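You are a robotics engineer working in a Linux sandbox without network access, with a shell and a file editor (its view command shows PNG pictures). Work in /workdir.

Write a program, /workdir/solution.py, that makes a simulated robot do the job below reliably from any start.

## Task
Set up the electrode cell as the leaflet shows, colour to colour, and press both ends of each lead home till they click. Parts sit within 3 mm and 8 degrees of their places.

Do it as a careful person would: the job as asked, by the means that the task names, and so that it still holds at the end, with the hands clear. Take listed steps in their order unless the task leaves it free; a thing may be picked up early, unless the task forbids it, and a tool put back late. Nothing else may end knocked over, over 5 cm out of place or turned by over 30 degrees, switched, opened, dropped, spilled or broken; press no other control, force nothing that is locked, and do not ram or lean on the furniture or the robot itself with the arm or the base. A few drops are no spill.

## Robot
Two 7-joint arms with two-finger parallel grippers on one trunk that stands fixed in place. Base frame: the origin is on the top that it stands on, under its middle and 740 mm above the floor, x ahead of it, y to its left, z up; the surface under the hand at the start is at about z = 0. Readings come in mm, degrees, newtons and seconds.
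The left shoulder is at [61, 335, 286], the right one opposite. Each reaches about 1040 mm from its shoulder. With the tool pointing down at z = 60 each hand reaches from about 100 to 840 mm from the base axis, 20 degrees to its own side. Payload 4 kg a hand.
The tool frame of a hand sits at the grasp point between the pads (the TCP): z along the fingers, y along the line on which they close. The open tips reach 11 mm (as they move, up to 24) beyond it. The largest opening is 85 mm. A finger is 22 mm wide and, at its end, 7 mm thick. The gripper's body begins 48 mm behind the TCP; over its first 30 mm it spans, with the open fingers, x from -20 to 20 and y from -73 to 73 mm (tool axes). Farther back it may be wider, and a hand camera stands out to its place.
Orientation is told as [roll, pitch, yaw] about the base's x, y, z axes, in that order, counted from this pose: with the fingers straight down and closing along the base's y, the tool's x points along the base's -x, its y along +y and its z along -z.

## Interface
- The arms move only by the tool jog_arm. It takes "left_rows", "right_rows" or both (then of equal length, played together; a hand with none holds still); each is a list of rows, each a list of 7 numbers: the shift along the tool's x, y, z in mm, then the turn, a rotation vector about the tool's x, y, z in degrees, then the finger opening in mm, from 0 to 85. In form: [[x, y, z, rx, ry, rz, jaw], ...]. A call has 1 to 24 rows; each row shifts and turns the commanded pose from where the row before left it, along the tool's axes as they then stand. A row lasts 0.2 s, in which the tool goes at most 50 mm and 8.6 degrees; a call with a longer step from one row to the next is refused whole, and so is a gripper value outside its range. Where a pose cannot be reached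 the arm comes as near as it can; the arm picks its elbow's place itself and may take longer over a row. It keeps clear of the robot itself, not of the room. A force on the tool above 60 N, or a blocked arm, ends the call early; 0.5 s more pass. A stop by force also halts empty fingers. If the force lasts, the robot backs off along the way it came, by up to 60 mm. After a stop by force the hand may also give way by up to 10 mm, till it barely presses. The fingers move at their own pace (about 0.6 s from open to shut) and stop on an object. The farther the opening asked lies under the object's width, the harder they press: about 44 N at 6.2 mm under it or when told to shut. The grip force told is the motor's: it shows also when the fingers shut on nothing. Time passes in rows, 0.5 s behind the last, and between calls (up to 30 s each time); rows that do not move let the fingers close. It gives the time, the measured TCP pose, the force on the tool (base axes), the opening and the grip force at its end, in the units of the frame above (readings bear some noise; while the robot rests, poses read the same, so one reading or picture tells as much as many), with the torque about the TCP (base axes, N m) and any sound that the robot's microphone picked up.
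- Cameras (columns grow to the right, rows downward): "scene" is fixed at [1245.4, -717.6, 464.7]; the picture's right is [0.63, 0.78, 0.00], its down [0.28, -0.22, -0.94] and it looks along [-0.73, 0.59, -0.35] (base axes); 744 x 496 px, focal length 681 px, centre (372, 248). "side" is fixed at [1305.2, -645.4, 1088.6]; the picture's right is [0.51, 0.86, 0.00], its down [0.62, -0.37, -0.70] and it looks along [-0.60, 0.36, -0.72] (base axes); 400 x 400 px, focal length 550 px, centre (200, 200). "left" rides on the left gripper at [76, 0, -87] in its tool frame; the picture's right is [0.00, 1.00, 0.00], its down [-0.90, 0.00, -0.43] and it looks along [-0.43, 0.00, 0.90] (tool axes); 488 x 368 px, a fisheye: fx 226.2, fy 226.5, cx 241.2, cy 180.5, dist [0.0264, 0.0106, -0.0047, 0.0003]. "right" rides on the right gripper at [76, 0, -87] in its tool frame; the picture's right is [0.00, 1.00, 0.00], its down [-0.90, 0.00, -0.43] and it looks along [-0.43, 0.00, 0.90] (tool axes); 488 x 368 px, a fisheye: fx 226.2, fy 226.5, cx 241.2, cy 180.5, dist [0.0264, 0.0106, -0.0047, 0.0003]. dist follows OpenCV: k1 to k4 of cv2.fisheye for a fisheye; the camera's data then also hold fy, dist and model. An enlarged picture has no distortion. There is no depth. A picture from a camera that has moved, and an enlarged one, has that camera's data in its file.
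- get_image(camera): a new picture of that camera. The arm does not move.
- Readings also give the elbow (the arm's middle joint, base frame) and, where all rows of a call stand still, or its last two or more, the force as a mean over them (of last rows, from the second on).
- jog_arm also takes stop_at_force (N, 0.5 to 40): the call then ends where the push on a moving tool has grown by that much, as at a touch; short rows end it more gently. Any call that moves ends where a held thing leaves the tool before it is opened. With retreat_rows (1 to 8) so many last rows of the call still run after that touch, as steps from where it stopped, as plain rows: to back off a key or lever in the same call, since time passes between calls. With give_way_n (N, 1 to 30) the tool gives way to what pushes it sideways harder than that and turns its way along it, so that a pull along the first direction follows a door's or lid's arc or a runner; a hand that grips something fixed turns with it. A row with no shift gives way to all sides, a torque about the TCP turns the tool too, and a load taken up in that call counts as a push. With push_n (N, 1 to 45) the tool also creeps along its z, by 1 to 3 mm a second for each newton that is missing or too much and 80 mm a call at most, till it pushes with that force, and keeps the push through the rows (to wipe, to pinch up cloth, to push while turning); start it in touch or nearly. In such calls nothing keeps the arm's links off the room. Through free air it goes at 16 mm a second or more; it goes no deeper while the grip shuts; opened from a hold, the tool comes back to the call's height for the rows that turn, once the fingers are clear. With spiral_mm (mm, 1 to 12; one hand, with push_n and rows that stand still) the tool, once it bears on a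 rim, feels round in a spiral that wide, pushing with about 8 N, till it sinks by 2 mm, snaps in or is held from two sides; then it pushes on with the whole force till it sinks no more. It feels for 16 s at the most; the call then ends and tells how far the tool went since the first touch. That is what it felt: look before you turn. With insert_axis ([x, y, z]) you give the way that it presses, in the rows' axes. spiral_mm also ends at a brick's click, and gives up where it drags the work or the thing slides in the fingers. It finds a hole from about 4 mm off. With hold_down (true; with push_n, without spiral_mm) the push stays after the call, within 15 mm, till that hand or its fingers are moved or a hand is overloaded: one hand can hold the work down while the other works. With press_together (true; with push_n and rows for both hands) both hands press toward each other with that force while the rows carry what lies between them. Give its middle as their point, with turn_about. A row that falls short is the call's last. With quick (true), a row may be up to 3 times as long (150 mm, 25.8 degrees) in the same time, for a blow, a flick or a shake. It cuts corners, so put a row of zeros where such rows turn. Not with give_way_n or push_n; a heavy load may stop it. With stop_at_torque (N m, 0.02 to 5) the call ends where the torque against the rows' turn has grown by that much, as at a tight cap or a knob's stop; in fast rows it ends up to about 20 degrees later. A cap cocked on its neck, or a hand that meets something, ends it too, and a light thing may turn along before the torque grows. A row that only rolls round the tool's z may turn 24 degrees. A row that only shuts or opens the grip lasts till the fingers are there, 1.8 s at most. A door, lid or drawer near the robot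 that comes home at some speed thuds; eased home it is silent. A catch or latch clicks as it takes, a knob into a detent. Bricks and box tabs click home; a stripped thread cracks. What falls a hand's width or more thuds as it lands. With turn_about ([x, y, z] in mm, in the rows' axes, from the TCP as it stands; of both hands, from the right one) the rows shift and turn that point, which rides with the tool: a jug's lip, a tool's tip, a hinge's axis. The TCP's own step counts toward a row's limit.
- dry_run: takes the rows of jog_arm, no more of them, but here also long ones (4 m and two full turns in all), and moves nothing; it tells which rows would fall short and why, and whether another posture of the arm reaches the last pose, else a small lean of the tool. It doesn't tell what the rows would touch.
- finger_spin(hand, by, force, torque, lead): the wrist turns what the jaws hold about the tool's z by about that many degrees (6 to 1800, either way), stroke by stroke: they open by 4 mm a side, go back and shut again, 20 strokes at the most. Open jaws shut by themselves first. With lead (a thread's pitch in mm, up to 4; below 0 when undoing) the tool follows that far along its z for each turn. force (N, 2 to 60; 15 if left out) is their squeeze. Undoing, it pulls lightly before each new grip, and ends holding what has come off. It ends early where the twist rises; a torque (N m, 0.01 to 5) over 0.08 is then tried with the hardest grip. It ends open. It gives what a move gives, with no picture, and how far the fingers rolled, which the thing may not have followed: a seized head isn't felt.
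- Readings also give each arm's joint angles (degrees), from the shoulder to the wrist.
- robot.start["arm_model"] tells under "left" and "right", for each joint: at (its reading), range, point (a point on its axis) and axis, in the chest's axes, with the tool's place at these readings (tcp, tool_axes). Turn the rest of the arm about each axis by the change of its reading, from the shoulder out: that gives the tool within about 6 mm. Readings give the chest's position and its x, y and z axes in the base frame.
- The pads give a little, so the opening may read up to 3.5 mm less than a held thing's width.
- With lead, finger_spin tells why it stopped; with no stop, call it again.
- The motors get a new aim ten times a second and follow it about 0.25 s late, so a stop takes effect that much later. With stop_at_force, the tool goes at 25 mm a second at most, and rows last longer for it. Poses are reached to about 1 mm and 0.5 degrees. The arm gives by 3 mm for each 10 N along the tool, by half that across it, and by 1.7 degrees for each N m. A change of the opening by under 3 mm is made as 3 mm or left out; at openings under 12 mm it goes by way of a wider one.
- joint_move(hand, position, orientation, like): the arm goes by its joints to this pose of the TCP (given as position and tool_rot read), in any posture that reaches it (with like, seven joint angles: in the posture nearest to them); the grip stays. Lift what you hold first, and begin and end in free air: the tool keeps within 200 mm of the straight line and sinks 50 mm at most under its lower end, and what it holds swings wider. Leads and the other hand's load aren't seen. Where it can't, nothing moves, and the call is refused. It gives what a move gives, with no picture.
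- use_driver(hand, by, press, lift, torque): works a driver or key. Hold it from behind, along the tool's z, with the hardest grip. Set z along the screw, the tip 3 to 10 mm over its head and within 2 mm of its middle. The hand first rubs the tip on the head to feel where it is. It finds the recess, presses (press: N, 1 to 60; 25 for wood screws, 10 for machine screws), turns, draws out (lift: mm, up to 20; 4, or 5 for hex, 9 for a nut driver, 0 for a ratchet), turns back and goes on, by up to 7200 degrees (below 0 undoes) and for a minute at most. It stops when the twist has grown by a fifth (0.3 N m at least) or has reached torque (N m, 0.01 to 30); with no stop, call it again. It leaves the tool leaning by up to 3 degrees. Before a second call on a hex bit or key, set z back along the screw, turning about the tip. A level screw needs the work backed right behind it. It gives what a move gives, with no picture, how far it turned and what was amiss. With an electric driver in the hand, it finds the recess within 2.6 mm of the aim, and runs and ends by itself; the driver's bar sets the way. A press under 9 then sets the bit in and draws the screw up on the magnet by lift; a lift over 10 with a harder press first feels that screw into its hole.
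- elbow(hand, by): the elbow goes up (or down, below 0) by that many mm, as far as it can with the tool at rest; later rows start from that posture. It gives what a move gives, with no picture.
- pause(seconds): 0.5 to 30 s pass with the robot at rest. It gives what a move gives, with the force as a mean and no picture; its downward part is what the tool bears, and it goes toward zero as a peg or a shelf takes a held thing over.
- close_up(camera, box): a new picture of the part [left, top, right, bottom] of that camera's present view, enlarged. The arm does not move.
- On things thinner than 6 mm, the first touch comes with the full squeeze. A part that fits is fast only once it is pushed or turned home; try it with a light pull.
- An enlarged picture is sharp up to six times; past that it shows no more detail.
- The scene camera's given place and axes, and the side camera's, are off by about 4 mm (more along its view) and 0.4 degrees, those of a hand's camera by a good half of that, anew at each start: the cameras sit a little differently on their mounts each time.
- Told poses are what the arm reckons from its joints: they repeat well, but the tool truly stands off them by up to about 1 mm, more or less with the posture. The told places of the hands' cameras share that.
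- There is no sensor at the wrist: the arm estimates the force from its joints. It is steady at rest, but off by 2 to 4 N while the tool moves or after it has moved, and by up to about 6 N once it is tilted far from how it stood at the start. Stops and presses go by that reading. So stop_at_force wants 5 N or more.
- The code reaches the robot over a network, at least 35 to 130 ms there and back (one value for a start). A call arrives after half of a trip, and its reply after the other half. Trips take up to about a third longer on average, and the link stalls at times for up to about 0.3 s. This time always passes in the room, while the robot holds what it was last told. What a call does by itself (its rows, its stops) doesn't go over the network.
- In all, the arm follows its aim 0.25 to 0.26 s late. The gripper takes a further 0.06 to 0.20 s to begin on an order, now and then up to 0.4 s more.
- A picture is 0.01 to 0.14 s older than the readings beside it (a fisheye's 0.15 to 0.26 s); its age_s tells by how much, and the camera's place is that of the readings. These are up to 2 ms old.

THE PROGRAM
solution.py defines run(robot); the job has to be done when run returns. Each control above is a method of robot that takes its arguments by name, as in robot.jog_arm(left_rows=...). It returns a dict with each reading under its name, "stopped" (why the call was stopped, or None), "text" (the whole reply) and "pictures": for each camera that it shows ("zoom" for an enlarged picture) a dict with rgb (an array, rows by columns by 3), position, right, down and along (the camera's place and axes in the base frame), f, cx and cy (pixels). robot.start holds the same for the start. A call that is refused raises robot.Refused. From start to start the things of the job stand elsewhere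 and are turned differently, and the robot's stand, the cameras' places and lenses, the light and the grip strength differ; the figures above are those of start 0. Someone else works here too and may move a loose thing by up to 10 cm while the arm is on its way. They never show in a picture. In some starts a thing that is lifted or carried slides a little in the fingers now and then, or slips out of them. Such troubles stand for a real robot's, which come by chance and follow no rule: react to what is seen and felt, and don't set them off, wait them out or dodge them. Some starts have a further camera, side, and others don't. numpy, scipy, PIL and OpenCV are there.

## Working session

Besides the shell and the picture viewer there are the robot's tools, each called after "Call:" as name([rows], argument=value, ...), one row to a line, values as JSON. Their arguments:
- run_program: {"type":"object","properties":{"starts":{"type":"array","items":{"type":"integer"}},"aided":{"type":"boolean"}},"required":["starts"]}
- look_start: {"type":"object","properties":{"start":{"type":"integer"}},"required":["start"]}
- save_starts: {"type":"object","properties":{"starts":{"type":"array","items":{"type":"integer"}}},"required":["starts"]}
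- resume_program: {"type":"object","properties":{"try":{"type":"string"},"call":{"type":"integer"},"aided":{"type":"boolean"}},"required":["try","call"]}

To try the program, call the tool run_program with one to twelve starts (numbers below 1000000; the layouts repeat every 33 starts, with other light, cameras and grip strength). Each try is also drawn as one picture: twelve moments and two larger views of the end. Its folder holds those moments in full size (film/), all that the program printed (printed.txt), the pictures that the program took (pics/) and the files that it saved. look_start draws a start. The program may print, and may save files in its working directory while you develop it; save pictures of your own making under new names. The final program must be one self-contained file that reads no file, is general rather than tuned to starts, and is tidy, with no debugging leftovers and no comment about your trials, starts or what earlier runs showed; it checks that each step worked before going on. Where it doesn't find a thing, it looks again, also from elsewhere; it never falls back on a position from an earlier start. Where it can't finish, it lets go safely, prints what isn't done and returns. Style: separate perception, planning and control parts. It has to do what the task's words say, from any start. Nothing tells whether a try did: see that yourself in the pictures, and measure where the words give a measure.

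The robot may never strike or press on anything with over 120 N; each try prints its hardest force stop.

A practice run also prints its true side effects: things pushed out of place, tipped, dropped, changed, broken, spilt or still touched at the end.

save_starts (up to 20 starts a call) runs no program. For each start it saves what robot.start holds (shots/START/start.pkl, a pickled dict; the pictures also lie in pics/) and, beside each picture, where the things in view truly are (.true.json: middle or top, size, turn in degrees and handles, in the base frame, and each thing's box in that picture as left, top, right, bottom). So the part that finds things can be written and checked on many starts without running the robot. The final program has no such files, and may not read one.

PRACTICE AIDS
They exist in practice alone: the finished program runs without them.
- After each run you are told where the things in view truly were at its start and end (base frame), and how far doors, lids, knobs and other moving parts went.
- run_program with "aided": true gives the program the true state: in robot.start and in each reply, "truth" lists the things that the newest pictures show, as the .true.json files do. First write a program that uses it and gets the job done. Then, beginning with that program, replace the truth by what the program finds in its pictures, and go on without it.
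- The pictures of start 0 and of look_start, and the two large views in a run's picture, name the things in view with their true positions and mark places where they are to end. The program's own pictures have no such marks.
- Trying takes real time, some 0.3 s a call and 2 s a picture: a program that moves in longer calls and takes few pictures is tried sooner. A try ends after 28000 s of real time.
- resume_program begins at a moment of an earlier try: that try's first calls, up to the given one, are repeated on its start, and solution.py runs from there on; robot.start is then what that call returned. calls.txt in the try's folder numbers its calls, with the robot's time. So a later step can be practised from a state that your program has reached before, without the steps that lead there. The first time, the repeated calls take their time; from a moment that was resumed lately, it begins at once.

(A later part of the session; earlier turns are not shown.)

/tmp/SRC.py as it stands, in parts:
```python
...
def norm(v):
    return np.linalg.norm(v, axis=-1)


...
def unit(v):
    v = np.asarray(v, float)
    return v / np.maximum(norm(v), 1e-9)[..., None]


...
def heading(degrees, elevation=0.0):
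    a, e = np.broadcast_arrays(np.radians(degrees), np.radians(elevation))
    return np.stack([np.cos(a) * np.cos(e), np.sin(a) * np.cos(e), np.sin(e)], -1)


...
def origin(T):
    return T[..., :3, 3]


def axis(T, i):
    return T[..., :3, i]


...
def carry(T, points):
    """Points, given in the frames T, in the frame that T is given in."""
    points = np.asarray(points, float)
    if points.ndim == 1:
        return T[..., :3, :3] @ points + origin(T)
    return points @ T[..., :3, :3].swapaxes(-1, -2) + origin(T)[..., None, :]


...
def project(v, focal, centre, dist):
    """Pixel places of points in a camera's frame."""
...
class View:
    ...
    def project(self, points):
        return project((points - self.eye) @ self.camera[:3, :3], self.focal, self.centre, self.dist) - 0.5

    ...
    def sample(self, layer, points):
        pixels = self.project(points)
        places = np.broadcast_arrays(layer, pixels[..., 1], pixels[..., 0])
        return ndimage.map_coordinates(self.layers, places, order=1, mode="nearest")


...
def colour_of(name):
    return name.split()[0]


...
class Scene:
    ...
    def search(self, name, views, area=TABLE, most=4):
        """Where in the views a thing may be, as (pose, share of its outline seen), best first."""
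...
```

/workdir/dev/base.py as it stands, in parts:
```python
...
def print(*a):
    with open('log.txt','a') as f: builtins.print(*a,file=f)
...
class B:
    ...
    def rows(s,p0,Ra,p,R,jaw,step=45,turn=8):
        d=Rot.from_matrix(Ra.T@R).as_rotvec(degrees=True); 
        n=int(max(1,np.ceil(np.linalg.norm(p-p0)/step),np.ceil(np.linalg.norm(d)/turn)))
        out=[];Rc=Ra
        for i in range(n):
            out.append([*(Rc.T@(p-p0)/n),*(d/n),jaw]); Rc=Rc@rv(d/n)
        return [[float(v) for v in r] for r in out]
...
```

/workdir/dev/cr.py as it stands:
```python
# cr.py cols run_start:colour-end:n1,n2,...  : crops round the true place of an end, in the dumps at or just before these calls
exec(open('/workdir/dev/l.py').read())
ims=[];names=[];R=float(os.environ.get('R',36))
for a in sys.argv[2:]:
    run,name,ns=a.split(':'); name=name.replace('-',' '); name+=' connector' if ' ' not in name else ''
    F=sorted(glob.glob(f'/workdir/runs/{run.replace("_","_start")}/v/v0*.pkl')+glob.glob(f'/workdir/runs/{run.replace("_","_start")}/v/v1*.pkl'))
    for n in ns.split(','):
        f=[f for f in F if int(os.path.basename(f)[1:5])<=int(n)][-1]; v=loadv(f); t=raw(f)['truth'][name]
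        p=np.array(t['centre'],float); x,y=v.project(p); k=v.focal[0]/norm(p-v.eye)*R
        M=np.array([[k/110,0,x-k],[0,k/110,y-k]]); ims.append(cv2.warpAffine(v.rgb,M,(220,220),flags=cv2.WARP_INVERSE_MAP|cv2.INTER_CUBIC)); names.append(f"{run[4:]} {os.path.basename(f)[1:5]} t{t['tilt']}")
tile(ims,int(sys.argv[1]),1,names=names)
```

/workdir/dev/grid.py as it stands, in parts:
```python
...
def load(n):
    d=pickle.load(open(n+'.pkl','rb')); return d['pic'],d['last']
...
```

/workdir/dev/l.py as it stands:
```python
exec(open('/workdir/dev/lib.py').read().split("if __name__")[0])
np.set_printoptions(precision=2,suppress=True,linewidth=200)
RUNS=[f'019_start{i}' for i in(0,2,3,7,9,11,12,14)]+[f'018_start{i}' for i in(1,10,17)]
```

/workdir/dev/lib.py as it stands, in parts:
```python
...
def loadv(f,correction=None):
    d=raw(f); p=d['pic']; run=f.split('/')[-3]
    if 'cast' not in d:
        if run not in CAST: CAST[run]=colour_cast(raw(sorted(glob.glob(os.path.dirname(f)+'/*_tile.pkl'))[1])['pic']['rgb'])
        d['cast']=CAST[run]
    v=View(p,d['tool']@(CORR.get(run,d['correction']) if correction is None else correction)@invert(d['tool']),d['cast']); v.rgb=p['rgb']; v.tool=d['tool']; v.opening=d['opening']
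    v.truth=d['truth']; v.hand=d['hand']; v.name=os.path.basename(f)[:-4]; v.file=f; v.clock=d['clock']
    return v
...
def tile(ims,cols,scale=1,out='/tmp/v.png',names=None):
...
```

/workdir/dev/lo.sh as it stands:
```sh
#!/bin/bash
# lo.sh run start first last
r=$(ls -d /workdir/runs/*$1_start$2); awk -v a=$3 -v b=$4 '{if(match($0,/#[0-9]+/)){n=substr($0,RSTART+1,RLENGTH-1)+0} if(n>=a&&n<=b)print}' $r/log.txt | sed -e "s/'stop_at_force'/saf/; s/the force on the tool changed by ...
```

```bash
cd /workdir && cat > /tmp/uf.py <<'E'
import glob,re,sys
import numpy as np
for d in sorted(glob.glob('runs/*_start*')):
    n=int(d.split('/')[1][:3])
    if n not in (55,60): continue
    try: L=open(d+'/log.txt').read().split('\n')
    except: continue
    for i,l in enumerate(L):
        if re.search(r'take \w+ (connector|plug) TROUBLE (something|the fingers)',l):
            ms=[x for x in L[i-7:i] if 'jog_a' in x]
            out=[]
            for x in ms[-5:]:
                m=re.search(r' r(\d+) \[([^]]*)\] (\[[^]]*\]) F (\[[^]]*\]) o (\S+)',x); s=re.search(r'row (\d+)',x)
                out.append(f"z{m.group(2).split(',')[2].strip()}"+(f"!{s.group(1)}/{m.group(1)} F{m.group(4)}" if s else '')+(f" o{m.group(5)}" if float(m.group(5))<19 else ''))
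            print(d[5:].replace('start',''),re.search(r'#\d+ take (\w+ \w)',l).group(0)[:22], m.group(3), ' '.join(out))
E
python3 /tmp/uf.py | cut -c1-200;  R=45 python3 dev/cr.py 6 060_115:red:877,880,950,1090,1138,1141,1171,1174,1285,1288,1321,1380
```

```text
055_76 #759 take blue c [0, 3, -62] z26.7 z26.9 o5.9 z26.4 o5.9 z26.0 z84.6
055_86 #672 take red c [10, -1, 84] z88.6 z64.0 z48.6 z32.5!9/9 F[0.5, 2.1, 2.1] z87.9
055_86 #782 take red c [0, -9, -118] z87.2 z63.3 z47.3 z36.9!9/9 F[-1.2, 0.7, 2.8] z86.0
055_86 #893 take red c [0, 19, 66] z85.8 z61.9 z47.5 z36.0!9/9 F[1.0, 1.3, 4.0] z83.9
055_92 #799 take blue p [0, 0, 170] z87.5 z63.0 z47.2 z36.3!8/9 F[1.6, 0.9, 2.2] z86.0
060_115 #536 take blue c [10, -1, -83] z87.1 z64.2 z49.0 z36.2!9/9 F[-1.0, -1.7, 2.3] z88.8
060_115 #888 take red c [0, 11, -142] z85.5 z62.2 z46.4 z32.6!9/9 F[-0.1, -1.8, 4.4] z85.6
060_115 #953 take red c [0, -12, 56] z85.6 z61.9 z47.5 z32.7!9/9 F[0.8, -1.9, 5.1] z86.4
060_115 #1093 take red c [0, -16, 101] z85.7 z62.6 z47.5 z33.0!9/9 F[0.3, -2.1, 3.6] z85.5
060_115 #1153 take red c [0, 61, -84] z24.1 z24.2 z24.1 z24.8 z52.3
060_115 #1182 take red c [0, 11, -81] z84.6 z61.5 z46.6 z32.7!8/8 F[-2.2, -3.3, 3.7] z86.5
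060_115 #1296 take red c [0, 6, 175] z88.4 z63.9 z48.7 z31.7 z88.2
060_115 #1330 take red c [0, 60, -172] z53.7 z41.5 z33.6 z27.3 z54.1
060_115 #1395 take red c [0, 63, -142] z25.2 z24.9 z24.9 z24.8 z51.1
060_125 #423 take blue c [0, -9, -164] z87.1 z63.0 z47.1 z35.3!8/9 F[0.2, 0.5, 2.4] z86.1
060_125 #452 take blue c [0, -44, -171] z67.0 z50.2 z38.8 z28.1!8/8 F[1.8, -1.2, 0.6] z66.8
060_125 #701 take blue c [0, 18, 146] z84.6 z61.3 z46.4 z35.2!9/9 F[-1.7, 1.2, 2.1] z84.7
060_125 #785 take blue c [0, -32, -115] z77.5 z57.0 z44.7 z30.6 z77.7
060_125 #960 take blue c [0, 41, 103] z69.3 z51.2 z41.0 z28.3 z70.4
060_125 #1154 take blue c [0, -1, -118] z26.8 z26.9 z26.8 z26.8 z87.3
060_126 #379 take green p [0, 31, -135] z28.1 z28.3 o3.7 z28.1 o3.7 z28.0 z79.7
060_126 #902 take red c [0, 57, -116] z24.8 z24.8 z24.9 z24.5 z56.3
060_130 #483 take green c [0, -42, 71] z69.3 z51.7 z41.6 z31.6!9/9 F[1.2, 1.8, 2.4] z71.3
```

View /tmp/v.png

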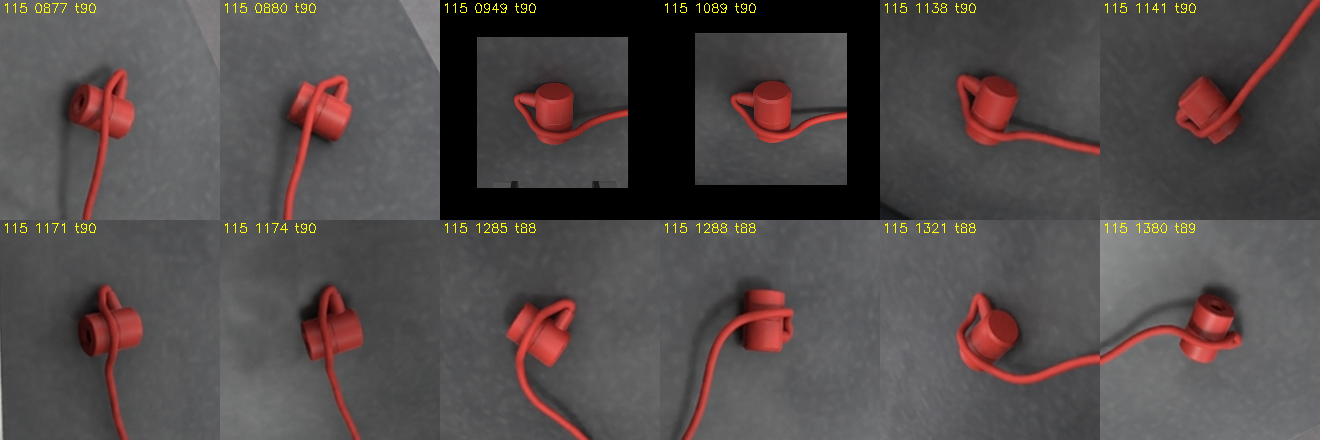

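```bash
cd /workdir && cat dev/tr.py | head -30; W=150 dev/lo.sh 060 125 1265 1328 | grep -v "^>" | awk '{print $1,$4,$5,$6,$10,$11,$12,$13,$14,$15,$16}' | head -70 | paste - - ; R=40 python3 dev/cr.py 6 060_125:blue:1237,1244,1259,1262,1265,1272,1290,1296,1310,1316,1320,1324
```

```text
import pickle,glob,sys
# tr.py RUN_START first last names(short, comma)  : truth changes over time
r,s=sys.argv[1].split('_'); a,b=int(sys.argv[2]),int(sys.argv[3]); last={}
for f in sorted(glob.glob(f'/workdir/runs/{r}_start{s}/v/v*.pkl')):
    n=int(f.split('/')[-1][1:5])
    if not a<=n<=b: continue
    t=pickle.load(open(f,'rb'))['truth']; out=[]
    for k in t:
        sh=''.join(w[0] for w in k.split())
        if len(sys.argv)>4 and sh not in sys.argv[4].split(','): continue
        c=[int(x) for x in t[k]['centre']]
        if k not in last or max(abs(x-y) for x,y in zip(c,last[k]))>4: out.append(f"{sh}{c}t{t[k]['tilt']}".replace(' ','')); last[k]=c
    if out: print(f.split('/')[-1][1:24],*out)
#1266 [467.1, -83.3, 184.1] F [-0.6, 0.0, 0.1] o 14.8 	#1270 [410.1, -107.6, 323.4] F [-0.6, -1.1, 0.4] o 85.2 
#1273 [467.0, -83.4, 181.5] F [0.0, 0.7, 0.5] o 14.8 	#1274 [467.3, -83.3, 176.6] F [0.4, 1.5, 1.0] o 14.8 {saf:
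#1275 [467.4, -83.0, 171.2] F [-1.0, 0.9, 0.7] o 14.8 {saf:	#1276 [468.2, -82.8, 169.9] F [-1.1, -0.2, 1.7] o 14.8 
#1277 [468.2, -82.7, 169.5] F [-0.3, -0.3, 2.7] o 14.8 	#1278 [468.3, -82.6, 169.4] F [-0.4, -0.3, 5.8] o 14.8 
#1279 [468.4, -82.3, 169.4] F [-0.4, 0.5, 10.1] o 14.8 	#1280 [467.8, -82.6, 175.9] F [0.3, 1.3, 0.1] o 14.8 
#1281 [466.3, -83.8, 182.0] F [-0.1, -0.5, 0.4] o 14.8 	#1282 [466.4, -83.7, 176.9] F [-0.8, 1.5, 0.5] o 14.8 {saf:
#1283 [466.6, -83.7, 170.7] F [-0.3, 0.2, 0.6] o 14.8 {saf:	#1284 [466.4, -83.8, 170.8] F [0.6, 0.4, 0.0] o 14.8 
#1285 [466.8, -83.7, 169.3] F [0.8, 0.3, 2.9] o 14.8 	#1286 [466.9, -83.6, 169.3] F [0.6, 0.0, 5.0] o 14.8 
#1287 [467.1, -83.5, 169.2] F [0.4, -0.1, 7.1] o 14.8 	#1288 [466.9, -83.4, 176.0] F [0.2, 0.8, 1.9] o 14.8 
#1289 [467.4, -80.6, 181.7] F [0.5, -0.3, 1.2] o 14.8 	#1290 [467.2, -81.5, 176.5] F [-0.4, -0.8, 1.1] o 14.8 {saf:
#1291 [467.7, -81.3, 171.3] F [-0.3, -1.0, 0.3] o 14.8 {saf:	#1292 [467.8, -80.8, 170.0] F [-0.2, 0.0, 0.0] o 14.8 
#1293 [468.1, -80.6, 169.5] F [0.6, 0.2, 2.4] o 14.8 	#1294 [468.2, -80.8, 169.6] F [0.4, 0.3, 4.2] o 14.8 
#1295 [468.0, -80.9, 169.5] F [1.1, 0.0, 7.6] o 14.8 	#1296 [467.4, -80.9, 176.2] F [-0.1, 0.7, -0.3] o 14.8 
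#1297 [468.2, -83.9, 181.5] F [0.2, 0.8, 0.8] o 14.8 	#1298 [468.2, -83.9, 176.6] F [0.7, 0.5, 0.4] o 14.8 {saf:
#1299 [468.8, -85.1, 171.2] F [-0.1, 0.0, 0.9] o 14.8 {saf:	#1300 [468.7, -83.7, 170.3] F [-0.2, 0.6, 0.2] o 14.8 
#1301 [469.0, -83.3, 169.6] F [-0.7, 1.5, 2.4] o 14.8 	#1302 [469.2, -83.2, 169.5] F [-0.9, 1.6, 4.7] o 14.8 
#1303 [468.9, -83.4, 169.4] F [-1.0, 1.8, 8.8] o 14.8 	#1304 [468.9, -84.1, 175.6] F [-0.1, 0.6, 0.4] o 14.8 
#1305 [466.6, -81.3, 181.6] F [0.2, -0.1, 0.4] o 14.8 	#1306 [466.6, -82.1, 176.4] F [0.2, 0.1, 0.9] o 14.8 {saf:
#1307 [467.3, -82.9, 171.6] F [-0.1, 0.7, 1.1] o 14.8 {saf:	#1308 [468.2, -82.7, 169.6] F [-0.3, 1.6, 1.6] o 14.8 
#1309 [468.3, -82.5, 169.5] F [0.0, 1.6, 3.9] o 14.8 	#1310 [468.5, -82.4, 169.4] F [-0.1, 1.9, 6.5] o 14.8 
#1311 [468.6, -82.2, 169.1] F [-0.3, 2.2, 9.5] o 14.8 	#1312 [468.4, -82.4, 169.0] F [0.0, 2.3, 11.7] o 14.8 
#1313 [468.5, -82.4, 168.9] F [0.0, 2.4, 15.0] o 14.8 	#1314 [468.7, -82.4, 168.8] F [-0.2, 2.5, 16.9] o 14.4 
#1315 [468.7, -81.9, 168.6] F [0.1, 1.3, 17.9] o 14.4 	#1316 [469.3, -82.0, 168.5] F [-0.1, 1.6, 19.3] o 14.4 
#1317 [469.0, -81.7, 165.9] F [0.1, 1.9, 18.8] o 14.4 	#1318 [469.0, -81.6, 164.8] F [-1.1, 2.6, 20.3] o 14.4 
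#1319 [468.1, -81.1, 160.0] F [0.3, 1.5, 14.9] o 14.4 	#1320 [468.9, -81.0, 159.8] F [-0.2, 2.0, 17.6] o 14.4 
#1321 [468.9, -80.6, 158.2] F [-0.3, 2.7, 18.0] o 14.4 	#1322 [467.3, -81.0, 148.0] F [-0.4, 2.8, 4.7] o 14.4 
#1324 [467.7, -81.2, 148.1] F [-0.5, 2.2, 2.3] o 14.4 	#1325 [467.9, -82.0, 148.6] F [0.4, 0.4, 0.0] o 20.8 
#1326 [466.7, -66.3, 160.7] F [0.4, 0.0, -0.4] o 20.8 	#1327 [464.9, -43.3, 179.5] F [-1.0, 1.6, 1.4] o 20.8 
#1328 [464.9, -43.3, 179.6] F [-1.2, 1.6, 1.1] o 44.8 	
```

View /tmp/v.png

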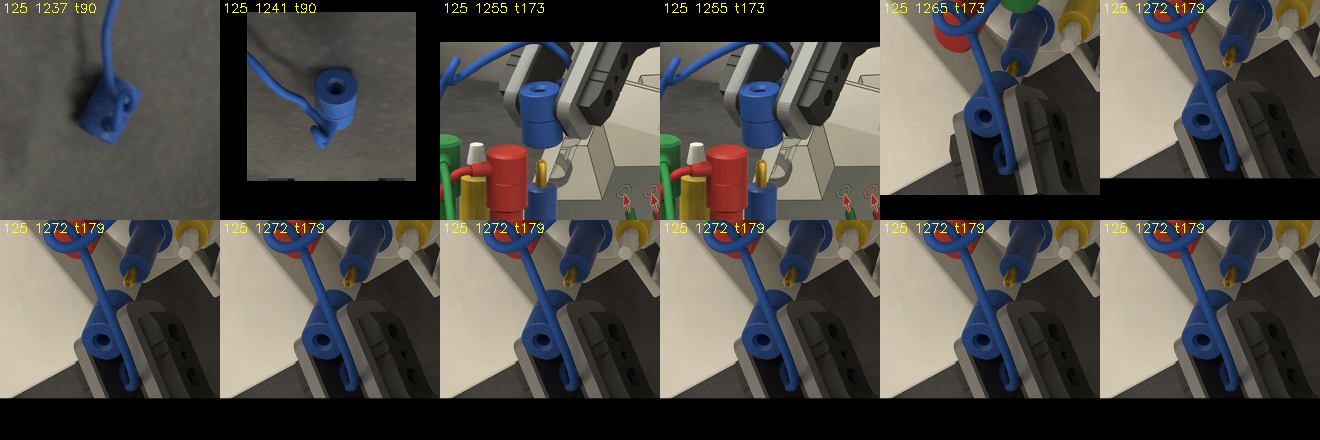

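```bash
cd /workdir && cat src/c_things.py
```

```text
# ---- The things of the job. Each has a frame whose z points up as it stands, or back as it goes in ----

LEADS = ("blue", "green", "red")
CONNECTORS, PLUGS = ([f"{colour} {end}" for colour in LEADS] for end in ("connector", "plug"))
HOLES = {"yellow": (-13.4, 13.4), "blue": (13.4, 13.4), "red": (13.4, -13.4), "green": (-13.4, -13.4)}
SOCKETS = {"green": 28.0, "red": 70.0, "blue": 112.0}
RACK = {"red": -60.0, "yellow": -20.0, "green": 20.0, "blue": 60.0}
RING = np.array([-75.0, 0, 35])         # the middle of the ring's floor on the potentiostat
TAILS = {"connector": [17.0, 0, 4.7], "plug": [0.0, 0, 23]}           # where the cable leaves each end of a lead
CABLE = 340.0                           # how far apart those ends may be taken
TABLE = ((-60.0, 1100.0), (-420.0, 420.0))

# Where each part belongs, in the order of the leaflet: on which thing, and how in that thing's frame.
SEATS = {
    "glass": ("potentiostat", pose(RING)),
    "magnet": ("glass", pose([0, 0, 4])),
    "lid": ("potentiostat", pose(RING + 52 * Z)),
    **{f"{colour} electrode": ("lid", pose([x, y, 36])) for colour, (x, y) in HOLES.items()},
    **{f"{colour} connector": (f"{colour} electrode", pose([0, 0, 24.5])) for colour in LEADS},
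    **{f"{colour} plug": ("potentiostat", pose([SOCKETS[colour], -74.3, 48], turn(X, 90))) for colour in LEADS},
}


class Rest(NamedTuple):
    """One way in which a thing may rest, and the round mark by which it is spotted then."""
    attitude: np.ndarray                # its pose, with the mark straight above the origin
    height: float                       # of the mark
    look: str
    radius: float
    inner: float = 0.0                  # of a mark that is a ring
    turns: int = 1                      # how many headings to try
    reach: float = 6.0
    spread: tuple = (4, 4, 1, 0.3, 0.3, 15)


class Kind(NamedTuple):
    model: list
    solids: list                        # its body first
    rests: list
    size: float                         # radius of a ball that holds it
    enough: float = 0.42                # the share of its outline that shows it beyond doubt
    patience: int = 1                   # how many times more marks to try for a faint thing


def lying(colour, radius):
    return Rest(pose(radius * Z, turn(Y, 90)), radius, colour, 8, turns=8, spread=(5, 5, 2, 8, 8, 25))


def electrode(colour):
    radius, look, top = (2.6, "light", 26) if colour == "yellow" else (1.7, "yellow", 24)
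    return Kind([(rod(-14 * Z, 14 * Z, 5.9), colour), (rod(14 * Z, top * Z, radius), look)],
                [post(-14 * Z, 14 * Z, 6), post(-58 * Z, -14 * Z, 3), post(14 * Z, top * Z, radius)],
                [Rest(pose(68 * Z), 72, colour, 7, spread=(4, 4, 1.5, 1, 1, 0.01)), lying(colour, 6)], 30)


def holder(colours):
    """The holder with these electrodes in it."""
    heads = [(rod([RACK[c], 0, 54], [RACK[c], 0, 82], 5.9), c) for c in colours]
    return Kind([(block([-82, 82], [-20.5, 20.5], [54]), "light"), *heads],
                [box([-83, 83], [-22, 22], [0, 55]), box([-89, 89], [-36, 36], [0, 10])],
                [Rest(pose(-RACK[c] * X), 72, c, 7, 0, 30, 10, (5, 5, 1, 0.1, 0.1, 8)) for c in colours[:2]], 100, 0.3)


def connector(colour):
    return Kind([(rod(-10.5 * Z, 10.5 * Z, 7.5), colour)],
                [post(-10.5 * Z, 10.5 * Z, 7.5), post([7, 0, 4.7], [17, 0, 4.7], 2.4)],
                [lying(colour, 7.5), Rest(pose(10.5 * Z), 12, colour, 8, spread=(4, 4, 2, 5, 5, 0.01))], 20)


def plug(colour):
    return Kind([(rod(-14 * Z, 14 * Z, 6), colour), (rod(14 * Z, 23 * Z, 3.6, 2.3), colour),
                 (rod(-27.5 * Z, -14 * Z, 1.7), "light")],
                [post(-14 * Z, 14 * Z, 6), post(-28 * Z, -14 * Z, 1.8), post(14 * Z, 24 * Z, 3)], [lying(colour, 6)], 30)


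KINDS = {
    "potentiostat": Kind(
        [(rod(RING, RING + 11 * Z, 34.3), "dark"), (disc(RING + 11 * Z, 28.5), "pale"),
         (block([-139.4, 30], [-59.7, 59.7], [35]), "light"), (block([0, 139.4], [-59.7, 59.7], [83.5]), "light")],
        [box([-140, 140], [-60, 60], [0, 35]), box([0, 140], [-60.5, 60], [0, 84]), post(RING, RING + 11 * Z, 34.5),
         post([-75, 45, 35], [-75, 45, 111], 4)],
        [Rest(pose([75, 0, 0]), 46, "dark", 34.3, 28.5, 24, 20, (6, 6, 0.3, 0.05, 0.05, 10))], 160),
    "leaflet": Kind(
        [(np.array([[x, y, z] for x in (-210, 210) for y, z in ((-96, 2), (56, 263))], float), "light")],
        [(pose([0, -20, 132], turn(X, -30.2)), np.array([214, 8, 156]), False), box([-214, 214], [-50, 100], [0, 70]),
         box([-214, 214], [10, 100], [0, 180])],
        [], 260),
    "holder": holder(list(HOLES)),
    "glass": Kind(
        [(disc(60 * Z, 28), "pale"), (disc(60 * Z, 25), "dim")], [post(0 * Z, 60 * Z, 28)],
        [Rest(pose(), 60, "pale", 28.3, 24.7, reach=4, spread=(4, 4, 1, 0.3, 0.3, 0.01))], 45),
    "magnet": Kind(
        [(np.r_[rod(1 * Z, 10 * Z, 9.5), rod(0 * Z, 11 * Z, 8.4)], "light")], [post(0 * Z, 11 * Z, 9.5)],
        [Rest(pose(), 8, "light", 10, spread=(4, 4, 1, 0.3, 0.3, 0.01)),
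         Rest(pose([-5.5, 0, 9.5], turn(Y, 90)), 12, "light", 9, turns=7, spread=(4, 4, 1, 0.3, 0.3, 20))], 15, 0.6),
    "lid": Kind(
        [(rod(8 * Z, 22 * Z, 30), "light"), *((block([4.7 * s, 9.4 * s], [28, 52.7], [14, 22]), "light") for s in (-1, 1)),
         *((disc([x, y, 22], 9), colour) for colour, (x, y) in HOLES.items())],
        [post(0 * Z, 22 * Z, 30), box([-10, 10], [25, 53], [13, 22])],
        [Rest(pose(), 20, "light", 30, turns=12, reach=8)], 55),
    **{f"{colour} electrode": electrode(colour) for colour in HOLES},
    **{f"{colour} connector": connector(colour) for colour in LEADS},
    **{f"{colour} plug": plug(colour) for colour in LEADS},
}
FALLEN_GLASS = KINDS["glass"]._replace(
    model=[(rod(0 * Z, 60 * Z, 28), "pale"), (disc(4 * Z, 25), "dim"), (disc(60 * Z, 25), "dim")], enough=0.28, patience=4,
    rests=[Rest(pose([-30, 0, 28], turn(Y, 90)), 28, "pale", 30, turns=12, reach=8, spread=(4, 4, 1, 2, 2, 15))])
RINGS = {colour: (disc([x, -60.5, 48], 11.2, Y), colour) for colour, x in SOCKETS.items()}
FRONT = [*RINGS.values(), KINDS["potentiostat"].model[-1]]
GLASS_FLOOR = [(disc(4 * Z, 25), "dim")]
MAGNET_IN_GLASS = [(KINDS["magnet"].model[0][0], "pale")]


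def beside(body, view, places):
    """Which of these places a view shows clear of a connector's body."""
    free = np.ones(view.size[::-1], np.uint8)
    cv2.fillConvexPoly(free, cv2.convexHull(np.int32(view.project(carry(body, rod(-11 * Z, 11 * Z, 8))))), 0)
    x, y = np.moveaxis(np.clip(view.project(places), 0, view.size - 1).astype(int), -1, 0)
    return free[y, x]


def stub_scores(body, colour, views, stubs):
    """How well the views bear out a cable, from -1 to 1, on each of these rows of places beside a connector's body."""
    cables = [sum((1 + (lead == colour)) * view.sample(LOOKS[lead][0], stubs) for lead in LEADS) for view in views]
    return (np.array([beside(body, view, stubs) for view in views]) * (np.array(cables) - 1)).mean((0, 2))


def threaded_end(body, colour, views):
    """A kinked cable may run out through its connector's bore. If so: by how much to flip the body for that to be its lower end."""
    flip, roll, slant = grid([0, 180], np.arange(0, 360, 45), [90, 78, 66, 54])
    stubs = carry(body @ spin(X, flip), -8 * Z - np.arange(4.0, 14)[:, None] * heading(roll, slant)[:, None])
    shown = np.array([beside(body, view, stubs) for view in views]) * (stubs[..., 2] > 0)
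    bare = 1 - np.array([view.sample(LOOKS[colour][0], stubs) for view in views])
    score = (shown * (1 - 3 * bare)).sum((0, 2)) / (shown.sum((0, 2)) + 4)
    return [flip[score.argmax()]] if score.max() > 0.55 else []


def find_tail(body, colour, views, flips):
    """Turn a connector's body so that its tail is where the views show one. Also tells how much
    better that is than a tail at the other end."""
    flip, roll = grid(flips, np.arange(0, 360, 6))
    poses = body @ spin(X, flip) @ spin(Z, roll)
    along, around = grid(np.arange(-9.0, 2), np.arange(0, 360, 45))
    score = stub_scores(body, colour, views, carry(poses, TAILS["connector"] + along[:, None] * X + 1.2 * heading(around)[:, [2, 0, 1]]))
    best = score.argmax()
    return poses[best], score[best] - 1.3 * score[flip != flip[best]].max(initial=0)


def is_wedged(body, colour, views):
    """Whether a cable leaves its connector on two opposite sides: it is then folded back and jammed in the body."""
    roll, station, slant = grid(np.arange(0, 360, 10), np.arange(-9.0, 10, 2), [-30, 0, 30])
    roots = 7.5 * heading(roll) + station[:, None] * Z
    score = stub_scores(body, colour, views, carry(body, roots[:, None] + np.arange(1.5, 11)[:, None] * heading(roll, slant)[:, None]))
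    return score[angle(heading(roll), heading(roll[score.argmax()])) > 120].max() > 0.12


def find_leaflet(views, open_side):
    """The leaflet is too large for one view: try it everywhere along the wall, against all of them."""
    x, y, yaw = grid(np.arange(150, 960, 24), np.arange(60, 380, 20), np.arange(-42, 43, 7))
    guesses = pose(np.c_[x, -open_side * y, 0 * x], turn(Z, yaw + 90 + 90 * open_side))
    model = KINDS["leaflet"].model
    places, outward, _ = outline(model, np.array([0, -500, 420]), 32)
    score = 0
    for view in views:
        inside, outside = (carry(guesses, places + side * outward) for side in (-18, 18))
        step = np.log((view.sample(0, inside) + 15) / (view.sample(0, outside) + 15))
        score = score + (np.tanh(2 * step) * view.shows(inside) * view.shows(outside)).sum(1)
    return best_fit(model, views, guesses[np.argsort(score)[-3:]], (15, 15, 1, 0.1, 0.1, 5), 25)


def sort_of(name):
    return name.split()[-1]


def colour_of(name):
    return name.split()[0]


def ends_of(colour):
    return [f"{colour} plug", f"{colour} connector"]


def other_end(name):
    return next(end for end in ends_of(colour_of(name)) if end != name)


def middle(name, T):
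    return carry(T, KINDS[name].model[0][0].mean(0))


def is_upright(T):
    return abs(T[2, 2]) > 0.7


def mark(names, name, belongs):
    (names.add if belongs else names.discard)(name)


def around(place, reach):
    return [(place[i] - reach, place[i] + reach) for i in (0, 1)]


class Scene:
    """Where the things are believed to be."""

    def __init__(self, open_side):
        self.open_side, self.kinds, self.poses = open_side, dict(KINDS), {}
        self.seated, self.racked = set(), list(HOLES)
        self.hints = {}                 # where to look first for things whose pose isn't known
        self.doubtful = set()           # ends of leads that are too covered to tell how they lie
        self.wedged = set()             # connectors that are jammed on a tight fold of their cable
        self.threaded = set()           # connectors whose cable runs out through the bore
        self.lifted = set()             # colours of the leads that have hung free, and so can't be wedged
        self.cables = {}                # by colour, places on the leads round the end that was inspected last
        self.other_arm = []
        self.laid = []                  # names of parts and the poses that they were moved to
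        self.misses = []                # tool poses at which taking a part, or putting it in, went wrong
        self.fixed = [post([60, y, 0], [60, y, 335], 52) for y in (-330, 330)]          # the robot's own columns
        self.fixed += [post(0 * Z, 150 * Z, 75), post(0 * Z, 1000 * Z, 30), box([-430, -230], [-999, 999], [0, 1500]),
                       box([-999, 2000], sorted([-420 * open_side, -620 * open_side]), [0, 1500])]      # and the walls

    def solids(self, names):
        return [solid for name in names if name in self.poses for solid in placed(self.poses[name], KINDS[name].solids)]

    def obstacles(self, without=(), floor=0.0, other_arm=True):
        unknown = [] if "leaflet" in self.poses else [box([150, 1150], [-600, 600], [0, 270])]
        things = self.solids(name for name in self.poses
                             if name not in without and (name in self.seated or sort_of(name) not in TAILS))
        return Obstacles(self.fixed + self.other_arm * other_arm + unknown + things, floor)

    def tethered(self, name, hang=0.0, without=()):
        """The obstacles for a hand that holds a part, or holds its cable so far from it."""
        world = self.obstacles(without)
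        if sort_of(name) in TAILS and other_end(name) in self.seated:
            world.leash = origin(self.poses[other_end(name)]), CABLE - hang
        return world

    def cruise(self):
        """The height above which no cable hangs."""
        return 175.0 if any(sort_of(name) == "connector" for name in self.seated) else 0.0

    def ground(self, name):
        """The height of what a thing stands on."""
        line = self.poses[name][:3, 3] * [1, 1, 0] + np.arange(0.5, self.poses[name][2, 3] + 2)[:, None] * Z
        return float((Obstacles(self.solids(["potentiostat", "holder"])).distance(line) < 0).sum())

    def note(self, name, T):
        """Put a thing down as being at this pose; what it carries goes along."""
        for part in self.seated:
            if SEATS[part][0] == name:
                self.note(part, T @ invert(self.poses[name]) @ self.poses[part])
        self.poses[name] = T
        if name == "holder":
            self.poses.update({f"{colour} electrode": T @ pose([RACK[colour], 0, 68]) for colour in self.racked})

    def lose(self, name, place):
        if name not in ("potentiostat", "holder"):        # those stay in the way till they are found
            self.poses.pop(name, None)
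        self.hints[name] = place * [1, 1, 0]

    def unrack(self, name):
        self.racked = [colour for colour in self.racked if f"{colour} electrode" != name]
        self.kinds["holder"] = holder(self.racked)

    def seat(self, name):
        host, seat = SEATS[name]
        return self.poses[host] @ seat

    def standout(self, name):
        """How far an end of a lead was seen to stand out of its seat."""
        return max((invert(self.seat(name)) @ self.poses[name])[2, 3], 0)

    def is_proud(self, name):
        return self.standout(name) > (3.5 if name in PLUGS else 2.5)

    def stubs(self):
        """The first stretch of cable of each connector that is on, where that is still straight."""
        return Obstacles([solid for name in self.seated.intersection(CONNECTORS)
                          for solid in placed(self.poses[name], [post(TAILS["connector"], TAILS["connector"] + 21 * X, 2)])], -np.inf)

    def strands(self, name):
        """Places on the leads that may get in the way as this part is taken, with the costs of snagging them and of
        touching them. The least tug at a cable that hangs from the cell pulls the lid off."""
        if sort_of(name) not in TAILS:
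            return []
        own, touch = self.cables[colour_of(name)], 12 if self.wedged else 1
        own = own[Obstacles(self.solids([name]), -np.inf).distance(own[:, :3]) > 7]
        return [(own[own[:, 3] <= 3.6], 1.5, touch), (own[own[:, 3] > 3.6], 14, touch),
                *((self.cables[colour], 60 if f"{colour} connector" in self.seated else 14, touch)
                  for colour in LEADS if colour != colour_of(name))]

    def cord(self, name, views):
        """How the cable runs from an end of a lead."""
        tails = self.poses[name][None]
        if sort_of(name) == "connector" and name in self.doubtful:
            flip, roll = grid([0, 180], np.arange(0, 360, 15))
            tails = tails @ spin(X, flip) @ spin(Z, roll)
        return trace_cable(colour_of(name), views, Obstacles(self.solids(["potentiostat", name])),
                           carry(tails, TAILS[sort_of(name)]), axis(tails, 2 if sort_of(name) == "plug" else 0))

    def find_ends(self, colour, views):
        """Note the loose ends of a lead that are among the places on it; gives their names."""
        loose, found = [name for name in ends_of(colour) if name not in self.seated], {}
        seats = Obstacles([solid for name in (*ends_of(colour), f"{colour} electrode")
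                           for solid in placed(self.seat(name), KINDS[name].solids)], -np.inf)
        thick = self.cables[colour]
        thick = thick[(thick[:, 3] > 3.6) & (seats.distance(thick[:, :3]) > 6)]
        attitudes = frame(np.r_[heading(*grid(np.arange(0, 360, 45), [0, -40, 40])), [Z, -Z]], [0.3, 0.5, 0.1])
        for _ in range(3):
            if len(thick):
                near = norm(thick[:, :3] - thick[thick[:, 3].argmax(), :3]) < 25
                guesses, thick = pose(thick[near, :3].mean(0), attitudes), thick[~near]
                fits = {name: best_fit(KINDS[name].model, views, guesses, (4, 4, 4, 20, 20, 20), 6) for name in loose}
                name = max(loose, key=lambda name: fits[name][1])
                if fits[name][1] > found.get(name, 0.3):
                    self.poses[name], found[name] = fits[name]
        for name, share in found.items():
            margin = np.inf
            if sort_of(name) == "connector":
                flips = threaded_end(self.poses[name], colour, views)
                self.poses[name], margin = find_tail(self.poses[name], colour, views, flips or [0, 180])
                mark(self.threaded, name, flips)
                mark(self.wedged, name, colour not in self.lifted and is_wedged(self.poses[name], colour, views))
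            mark(self.doubtful, name, margin < 0.08 or share < KINDS[name].enough)
        return list(found)

    def search(self, name, views, area=TABLE, most=4):
        """Where in the views a thing may be, as (pose, share of its outline seen), best first."""
        kind, found = self.kinds[name], []
        others = [other for other in self.poses if other != name]
        screens = Obstacles(self.fixed + self.solids(other for other in others if other in self.seated
                                                     or other == "leaflet" or "electrode" in other and name != "holder"))
        supports = Obstacles(self.solids(other for other in others if other in ("potentiostat", "holder")))
        for rest in kind.rests:
            marks = [(*spot, view) for view in views for spot in spots(view, rest.look, rest.height, rest.radius, rest.inner, area)]
            tried = 0
            for _, place, view in sorted(marks, key=lambda one: -one[0]):
                ray = np.linspace(place, view.eye, 200)
                if tried == most * kind.patience or screens.distance(ray[6:], 5).min() < 2:
                    continue
                inside = np.flatnonzero(supports.distance(ray - rest.height * Z + Z, 5) < 0) if rest.height < 30 else []
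                if len(inside) and supports.distance(ray, 5).min() < 0:         # it lies on top of something
                    if name == "glass":                                         # but that would roll off
                        continue
                    place = ray[inside[-1]]
                guesses = pose(place - rest.height * Z, turn(Z, np.arange(rest.turns) * 360 / rest.turns)) @ rest.attitude
                found.append(best_fit(kind.model, [view], guesses, rest.spread, rest.reach))
                tried += 1
        found.sort(key=lambda one: -one[1])
        return [(T, share) for i, (T, share) in enumerate(found)
                if all(norm(origin(T) - origin(better)) > 12 for better, _ in found[:i])]
```

```bash
cd /workdir && cat dev/l.py; python3 - <<'E'
import pickle,glob
f=sorted(glob.glob('/workdir/runs/060_start125/v/v12*.pkl'))
print([x.split('/')[-1] for x in f])
d=pickle.load(open(f[10],'rb')); print(d.keys()); print(d['truth']['blue connector'])
E
```

```text
exec(open('/workdir/dev/lib.py').read().split("if __name__")[0])
np.set_printoptions(precision=2,suppress=True,linewidth=200)
RUNS=[f'019_start{i}' for i in(0,2,3,7,9,11,12,14)]+[f'018_start{i}' for i in(1,10,17)]
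['v1200_attempt-blue-connector.pkl', 'v1203_inspect_end-blue-connector.pkl', 'v1206_inspect_end-blue-connector.pkl', 'v1209_inspect_end-blue-connector.pkl', 'v1214_refine-blue-connector.pkl', 'v1231_inspect_end-blue-connector.pkl', 'v1234_inspect_end-blue-connector.pkl', 'v1237_inspect_end-blue-connector.pkl', 'v1241_refine-blue-connector.pkl', 'v1254_sight-blue-connector.pkl', 'v1255_farsight-blue-connector.pkl', 'v1265_sight-blue-connector.pkl', 'v1268_sight-blue-connector.pkl', 'v1269_farsight-blue-connector.pkl', 'v1272_sight-blue-connector.pkl']
dict_keys(['pic', 'hand', 'tool', 'opening', 'correction', 'cast', 'truth', 'clock', 'poses', 'seated', 'held'])
{'name': 'blue connector', 'centre': [470.0, -103.0, 165.0], 'size': [22.0, 15.0, 21.0], 'yaw': 72.0, 'tilt': 173, 'foot_top_z': [153.0, 177.0], 'n': 1255}
```

```bash
cd /workdir && sed -n 1,40p dev/lib.py | cut -c1-220; sed -n '/^LOOKS/,/^def outline/p' src/b_view.py | head -120
```

```text
import pickle,glob,sys,time,os
def src(*names):
    return ''.join(open(f).read() for f in sorted(glob.glob('/workdir/src/*.py')) if not names or os.path.basename(f)[0] in names)
open('/tmp/SRC.py','w').write(src()); exec(compile(src(),'/tmp/SRC.py','exec'))
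from PIL import Image
CAST={}; CORR={}
def raw(f):
    d=pickle.load(open(f,'rb')); p=d['pic']; p['rgb']=np.ascontiguousarray(cv2.imdecode(p['png'],1)[...,::-1]); return d
def loadv(f,correction=None):
    d=raw(f); p=d['pic']; run=f.split('/')[-3]
    if 'cast' not in d:
        if run not in CAST: CAST[run]=colour_cast(raw(sorted(glob.glob(os.path.dirname(f)+'/*_tile.pkl'))[1])['pic']['rgb'])
        d['cast']=CAST[run]
    v=View(p,d['tool']@(CORR.get(run,d['correction']) if correction is None else correction)@invert(d['tool']),d['cast']); v.rgb=p['rgb']; v.tool=d['tool']; v.opening=d['opening']
    v.truth=d['truth']; v.hand=d['hand']; v.name=os.path.basename(f)[:-4]; v.file=f; v.clock=d['clock']
    return v
def views(run,tag='',correction=None): return [loadv(f,correction) for f in sorted(glob.glob(f'/workdir/runs/{run}/v/v*_{tag}*.pkl'))]
def tile(ims,cols,scale=1,out='/tmp/v.png',names=None):
    ims=[(np.clip(i,0,1)*255).astype(np.uint8) if i.dtype!=np.uint8 else i for i in ims]
    ims=[np.dstack([i]*3) if i.ndim==2 else i for i in ims]
    ims=[cv2.resize(i,None,fx=scale,fy=scale,interpolation=cv2.INTER_AREA if scale<1 else cv2.INTER_CUBIC) if scale!=1 else i.copy() for i in ims]
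    H=max(i.shape[0] for i in ims);W=max(i.shape[1] for i in ims); rows=(len(ims)+cols-1)//cols
    s=np.zeros((H*rows,W*cols,3),np.uint8)
    for k,i in enumerate(ims):
        if names: cv2.putText(i,str(names[k]),(2,12),0,.42,(255,255,0))
        s[k//cols*H:k//cols*H+i.shape[0],k%cols*W:k%cols*W+i.shape[1]]=i
    Image.fromarray(s).save(out)
def dots(im,v,P,col=(0,255,255),r=1):
    for u in v.project(np.asarray(P,float).reshape(-1,3)):
        if np.all(np.abs(u)<5000): cv2.circle(im,tuple((u*16).astype(int).tolist()),r*12,col,-1,cv2.LINE_AA,4)
    return im
def show(v,model,T,im=None,col=(0,255,255),count=160):
    im=v.rgb.copy() if im is None else im
    return dots(im,v,carry(T,outline(model,carry(invert(T),v.eye),count)[0]),col)
if __name__=='__main__':
    V=[v for t in sys.argv[4:] or [''] for v in views(sys.argv[1],t)]
    tile([v.rgb for v in V],int(sys.argv[2]),float(sys.argv[3]),names=[v.name for v in V])
LOOKS = {"light": (0, 4.0), "dark": (0, -4.0), "pale": (0, 12.0), "dim": (0, -12.0),
         **{colour: (i + 1, 3.0) for i, colour in enumerate(HUES)}}


def optics(picture):
    """Focal lengths, centre and fisheye distortion of the camera that took a picture."""
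    return (np.array([picture["f"], picture.get("fy", picture["f"])]), np.array([picture["cx"], picture["cy"]]),
            picture["dist"] if picture.get("model") == "fisheye" else None)


def camera_pose(picture):
    return pose(picture["position"], frame(picture["along"], picture["right"]))


def project(v, focal, centre, dist):
    """Pixel places of points in a camera's frame."""
    if dist is None:
        return centre + focal * v[..., :2] / np.maximum(v[..., 2:], 1e-3)
    r = np.maximum(np.hypot(v[..., :1], v[..., 1:2]), 1e-9)
    t = np.arctan2(r, v[..., 2:])
    return centre + focal * v[..., :2] / r * t * np.polyval([*dist[::-1], 1], t * t)


def colour_cast(rgb):
    """The colour of grey, which most of the room is."""
    pixels = rgb[::3, ::3].reshape(-1, 3).astype(np.float32)
    pixels = pixels[(pixels.min(1) > 30) & (pixels.max(1) < 245)]
    return np.median(pixels / pixels.mean(1, keepdims=True), 0)


class View:
    """A picture with its camera, split into layers: brightness, and how much of each colour."""

    def __init__(self, picture, correction, cast):
        self.camera = correction @ camera_pose(picture)
        self.eye = origin(self.camera)
        self.focal, self.centre, self.dist = optics(picture)
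        self.size = np.array(picture["rgb"].shape[1::-1])
        self.screen = []                                  # solids that are known to hide things from it
        r, g, b = cv2.split(cv2.GaussianBlur(picture["rgb"].astype(np.float32) / np.float32(cast), (0, 0), 0.7))
        bright = np.maximum(np.maximum(r, g), b) + 10
        u, v = (r - (g + b) / 2) / bright, (g - b) * 0.866 / bright
        layers = [(r + g + b) / 3]
        for hue in HUES.values():
            c, s, _ = np.float32(heading(hue))
            layers.append(np.clip((u * c + v * s - 1.3 * abs(v * c - u * s) - 0.08) / 0.3, 0, 1))
        self.layers = np.array(layers)

    def move(self, by):
        self.camera, self.eye = shifted(self.camera, by), self.eye + by

    def project(self, points):
        return project((points - self.eye) @ self.camera[:3, :3], self.focal, self.centre, self.dist) - 0.5

    def shows(self, points, margin=2):
        pixels = self.project(points)
        inside = ((pixels > margin) & (pixels < self.size - 1 - margin)).all(-1)
        return inside & ~Obstacles(self.screen, -np.inf).hides(points, self.eye) if self.screen else inside

    def sample(self, layer, points):
        pixels = self.project(points)
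        places = np.broadcast_arrays(layer, pixels[..., 1], pixels[..., 0])
        return ndimage.map_coordinates(self.layers, places, order=1, mode="nearest")


# ---- Models: lists of convex parts, each given by its corners and its looks ----

def disc(centre, radius, normal=Z):
    R = frame(normal, [0.3, 0.5, 0.1])
    return centre + radius * heading(np.arange(0, 360, 10 if radius > 10 else 20)) @ R.T


def rod(a, b, radius, end_radius=None):
    a, b = np.array(a, float), np.array(b, float)
    return np.r_[disc(a, radius, b - a), disc(b, end_radius or radius, b - a)]


def block(xs, ys, zs):
    return np.stack(grid(xs, ys, zs), -1)


def outline(model, eye, count):
```

```bash
cd /workdir && cat > dev/t60.py <<'E'
exec(open('/workdir/dev/l.py').read())
D=[]
for run in sorted(glob.glob('/workdir/runs/06[0]_start*')+glob.glob('/workdir/runs/055_start*')):
    F=sorted(glob.glob(run+'/v/v[01]*.pkl'))
    i=0
    while i<len(F)-3:
        tags=[os.path.basename(f)[6:-4] for f in F[i:i+3]]
        if tags[0].startswith('inspect_end') and tags[0].endswith('connector') and len(set(tags))==1:
            name=' '.join(tags[0].split('-')[1:]); nx=pickle.load(open(F[i+3],'rb')); cur=pickle.load(open(F[i+2],'rb'))
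            if name in nx['poses'] and name in cur['truth'] and norm(origin(nx['poses'][name])-np.array(cur['truth'][name]['centre']))<8 and (name not in cur['poses'] or abs(cur['poses'][name]-nx['poses'][name]).max()>1e-6):
                D.append((F[i:i+3],name,nx['poses'][name]))
            i+=3
        else: i+=1
pickle.dump(D,open('/tmp/conn.pkl','wb')); print(len(D))
E
python3 dev/t60.py
cat > dev/t61.py <<'E'
exec(open('/workdir/dev/l.py').read())
D=pickle.load(open('/tmp/conn.pkl','rb')); R=[]
for k,(F,name,T) in enumerate(D):
    V=[loadv(f) for f in F]; rows=[]
    for v in V:
        c=unit(v.eye-origin(T))@axis(T,2); end=np.sign(c)*10.5*Z
        ring=carry(T,end+5.3*heading(np.arange(0,360,20)))
        mid=carry(T,end+np.r_[[[0,0,0]],1.2*heading(np.arange(0,360,60))])
        L=np.median(v.sample(0,ring)); m=v.sample(0,mid)
        rows.append((c,np.log((m.mean()+5)/(L+5)),v.sample(LOOKS[colour_of(name)][0],ring).mean(),np.log((m.min()+5)/(L+5))))
    R.append(rows)
R=np.array(R); pickle.dump(R,open('/tmp/conn_r.pkl','wb'))
A=R.reshape(-1,4)
for lo,hi in [(-1,-.7),(-.7,-.5),(-.5,-.35),(-.35,-.2),(.2,.35),(.35,.5),(.5,.7),(.7,1)]:
    s=(A[:,0]>lo)&(A[:,0]<=hi)&(A[:,2]>0.7); print(lo,hi,s.sum(),np.percentile(A[s,1],[0,3,10,25,50,75,90,97,100]))
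print('best cos',np.percentile(abs(R[:,:,0]).max(1),[0,3,10,25,50]))
E
python3 dev/t61.py
```

```text
333
-1 -0.7 16 [-1.37 -1.19 -0.87 -0.68 -0.58 -0.22 -0.02  0.02  0.02]
-0.7 -0.5 55 [-1.16 -0.65 -0.47 -0.31 -0.18 -0.05  0.03  0.1   0.3 ]
-0.5 -0.35 106 [-0.4  -0.26 -0.17 -0.09  0.01  0.12  0.21  0.3   0.43]
-0.35 -0.2 145 [-0.57 -0.22 -0.15 -0.08  0.02  0.09  0.14  0.2   0.33]
0.2 0.35 154 [-0.31 -0.11 -0.07 -0.05 -0.02  0.    0.04  0.1   0.22]
0.35 0.5 115 [-0.18 -0.1  -0.06 -0.04 -0.02 -0.01  0.01  0.02  0.06]
0.5 0.7 56 [-0.57 -0.34 -0.16 -0.07 -0.02 -0.    0.01  0.04  0.17]
0.7 1 25 [-0.64 -0.2  -0.01 -0.01  0.    0.01  0.02  0.12  0.34]
best cos [0.14 0.26 0.3  0.4  0.47]
```

```bash
cd /workdir && cat > dev/t62.py <<'E'
exec(open('/workdir/dev/l.py').read())
D=pickle.load(open('/tmp/conn.pkl','rb')); R=pickle.load(open('/tmp/conn_r.pkl','rb'))
lo,hi=float(sys.argv[1]),float(sys.argv[2]); ims=[];names=[]
idx=[(R[k,j,0],k,j) for k in range(len(D)) for j in range(3) if lo<abs(R[k,j,0])<=hi]
for c,k,j in sorted(idx)[::int(sys.argv[3])]:
    F,name,T=D[k]; v=loadv(F[j]); p=origin(T); x,y=v.project(p); s=v.focal[0]/norm(p-v.eye)*19
    M=np.array([[s/55,0,x-s],[0,s/55,y-s]]); ims.append(cv2.warpAffine(v.rgb,M,(110,110),flags=cv2.WARP_INVERSE_MAP|cv2.INTER_CUBIC)); names.append(f"{k} {c:.2f} {R[k,j,1]:.1f}")
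tile(ims,13,1,names=names); print(len(ims))
E
python3 dev/t62.py 0.56 1 1
```

```text
103
```

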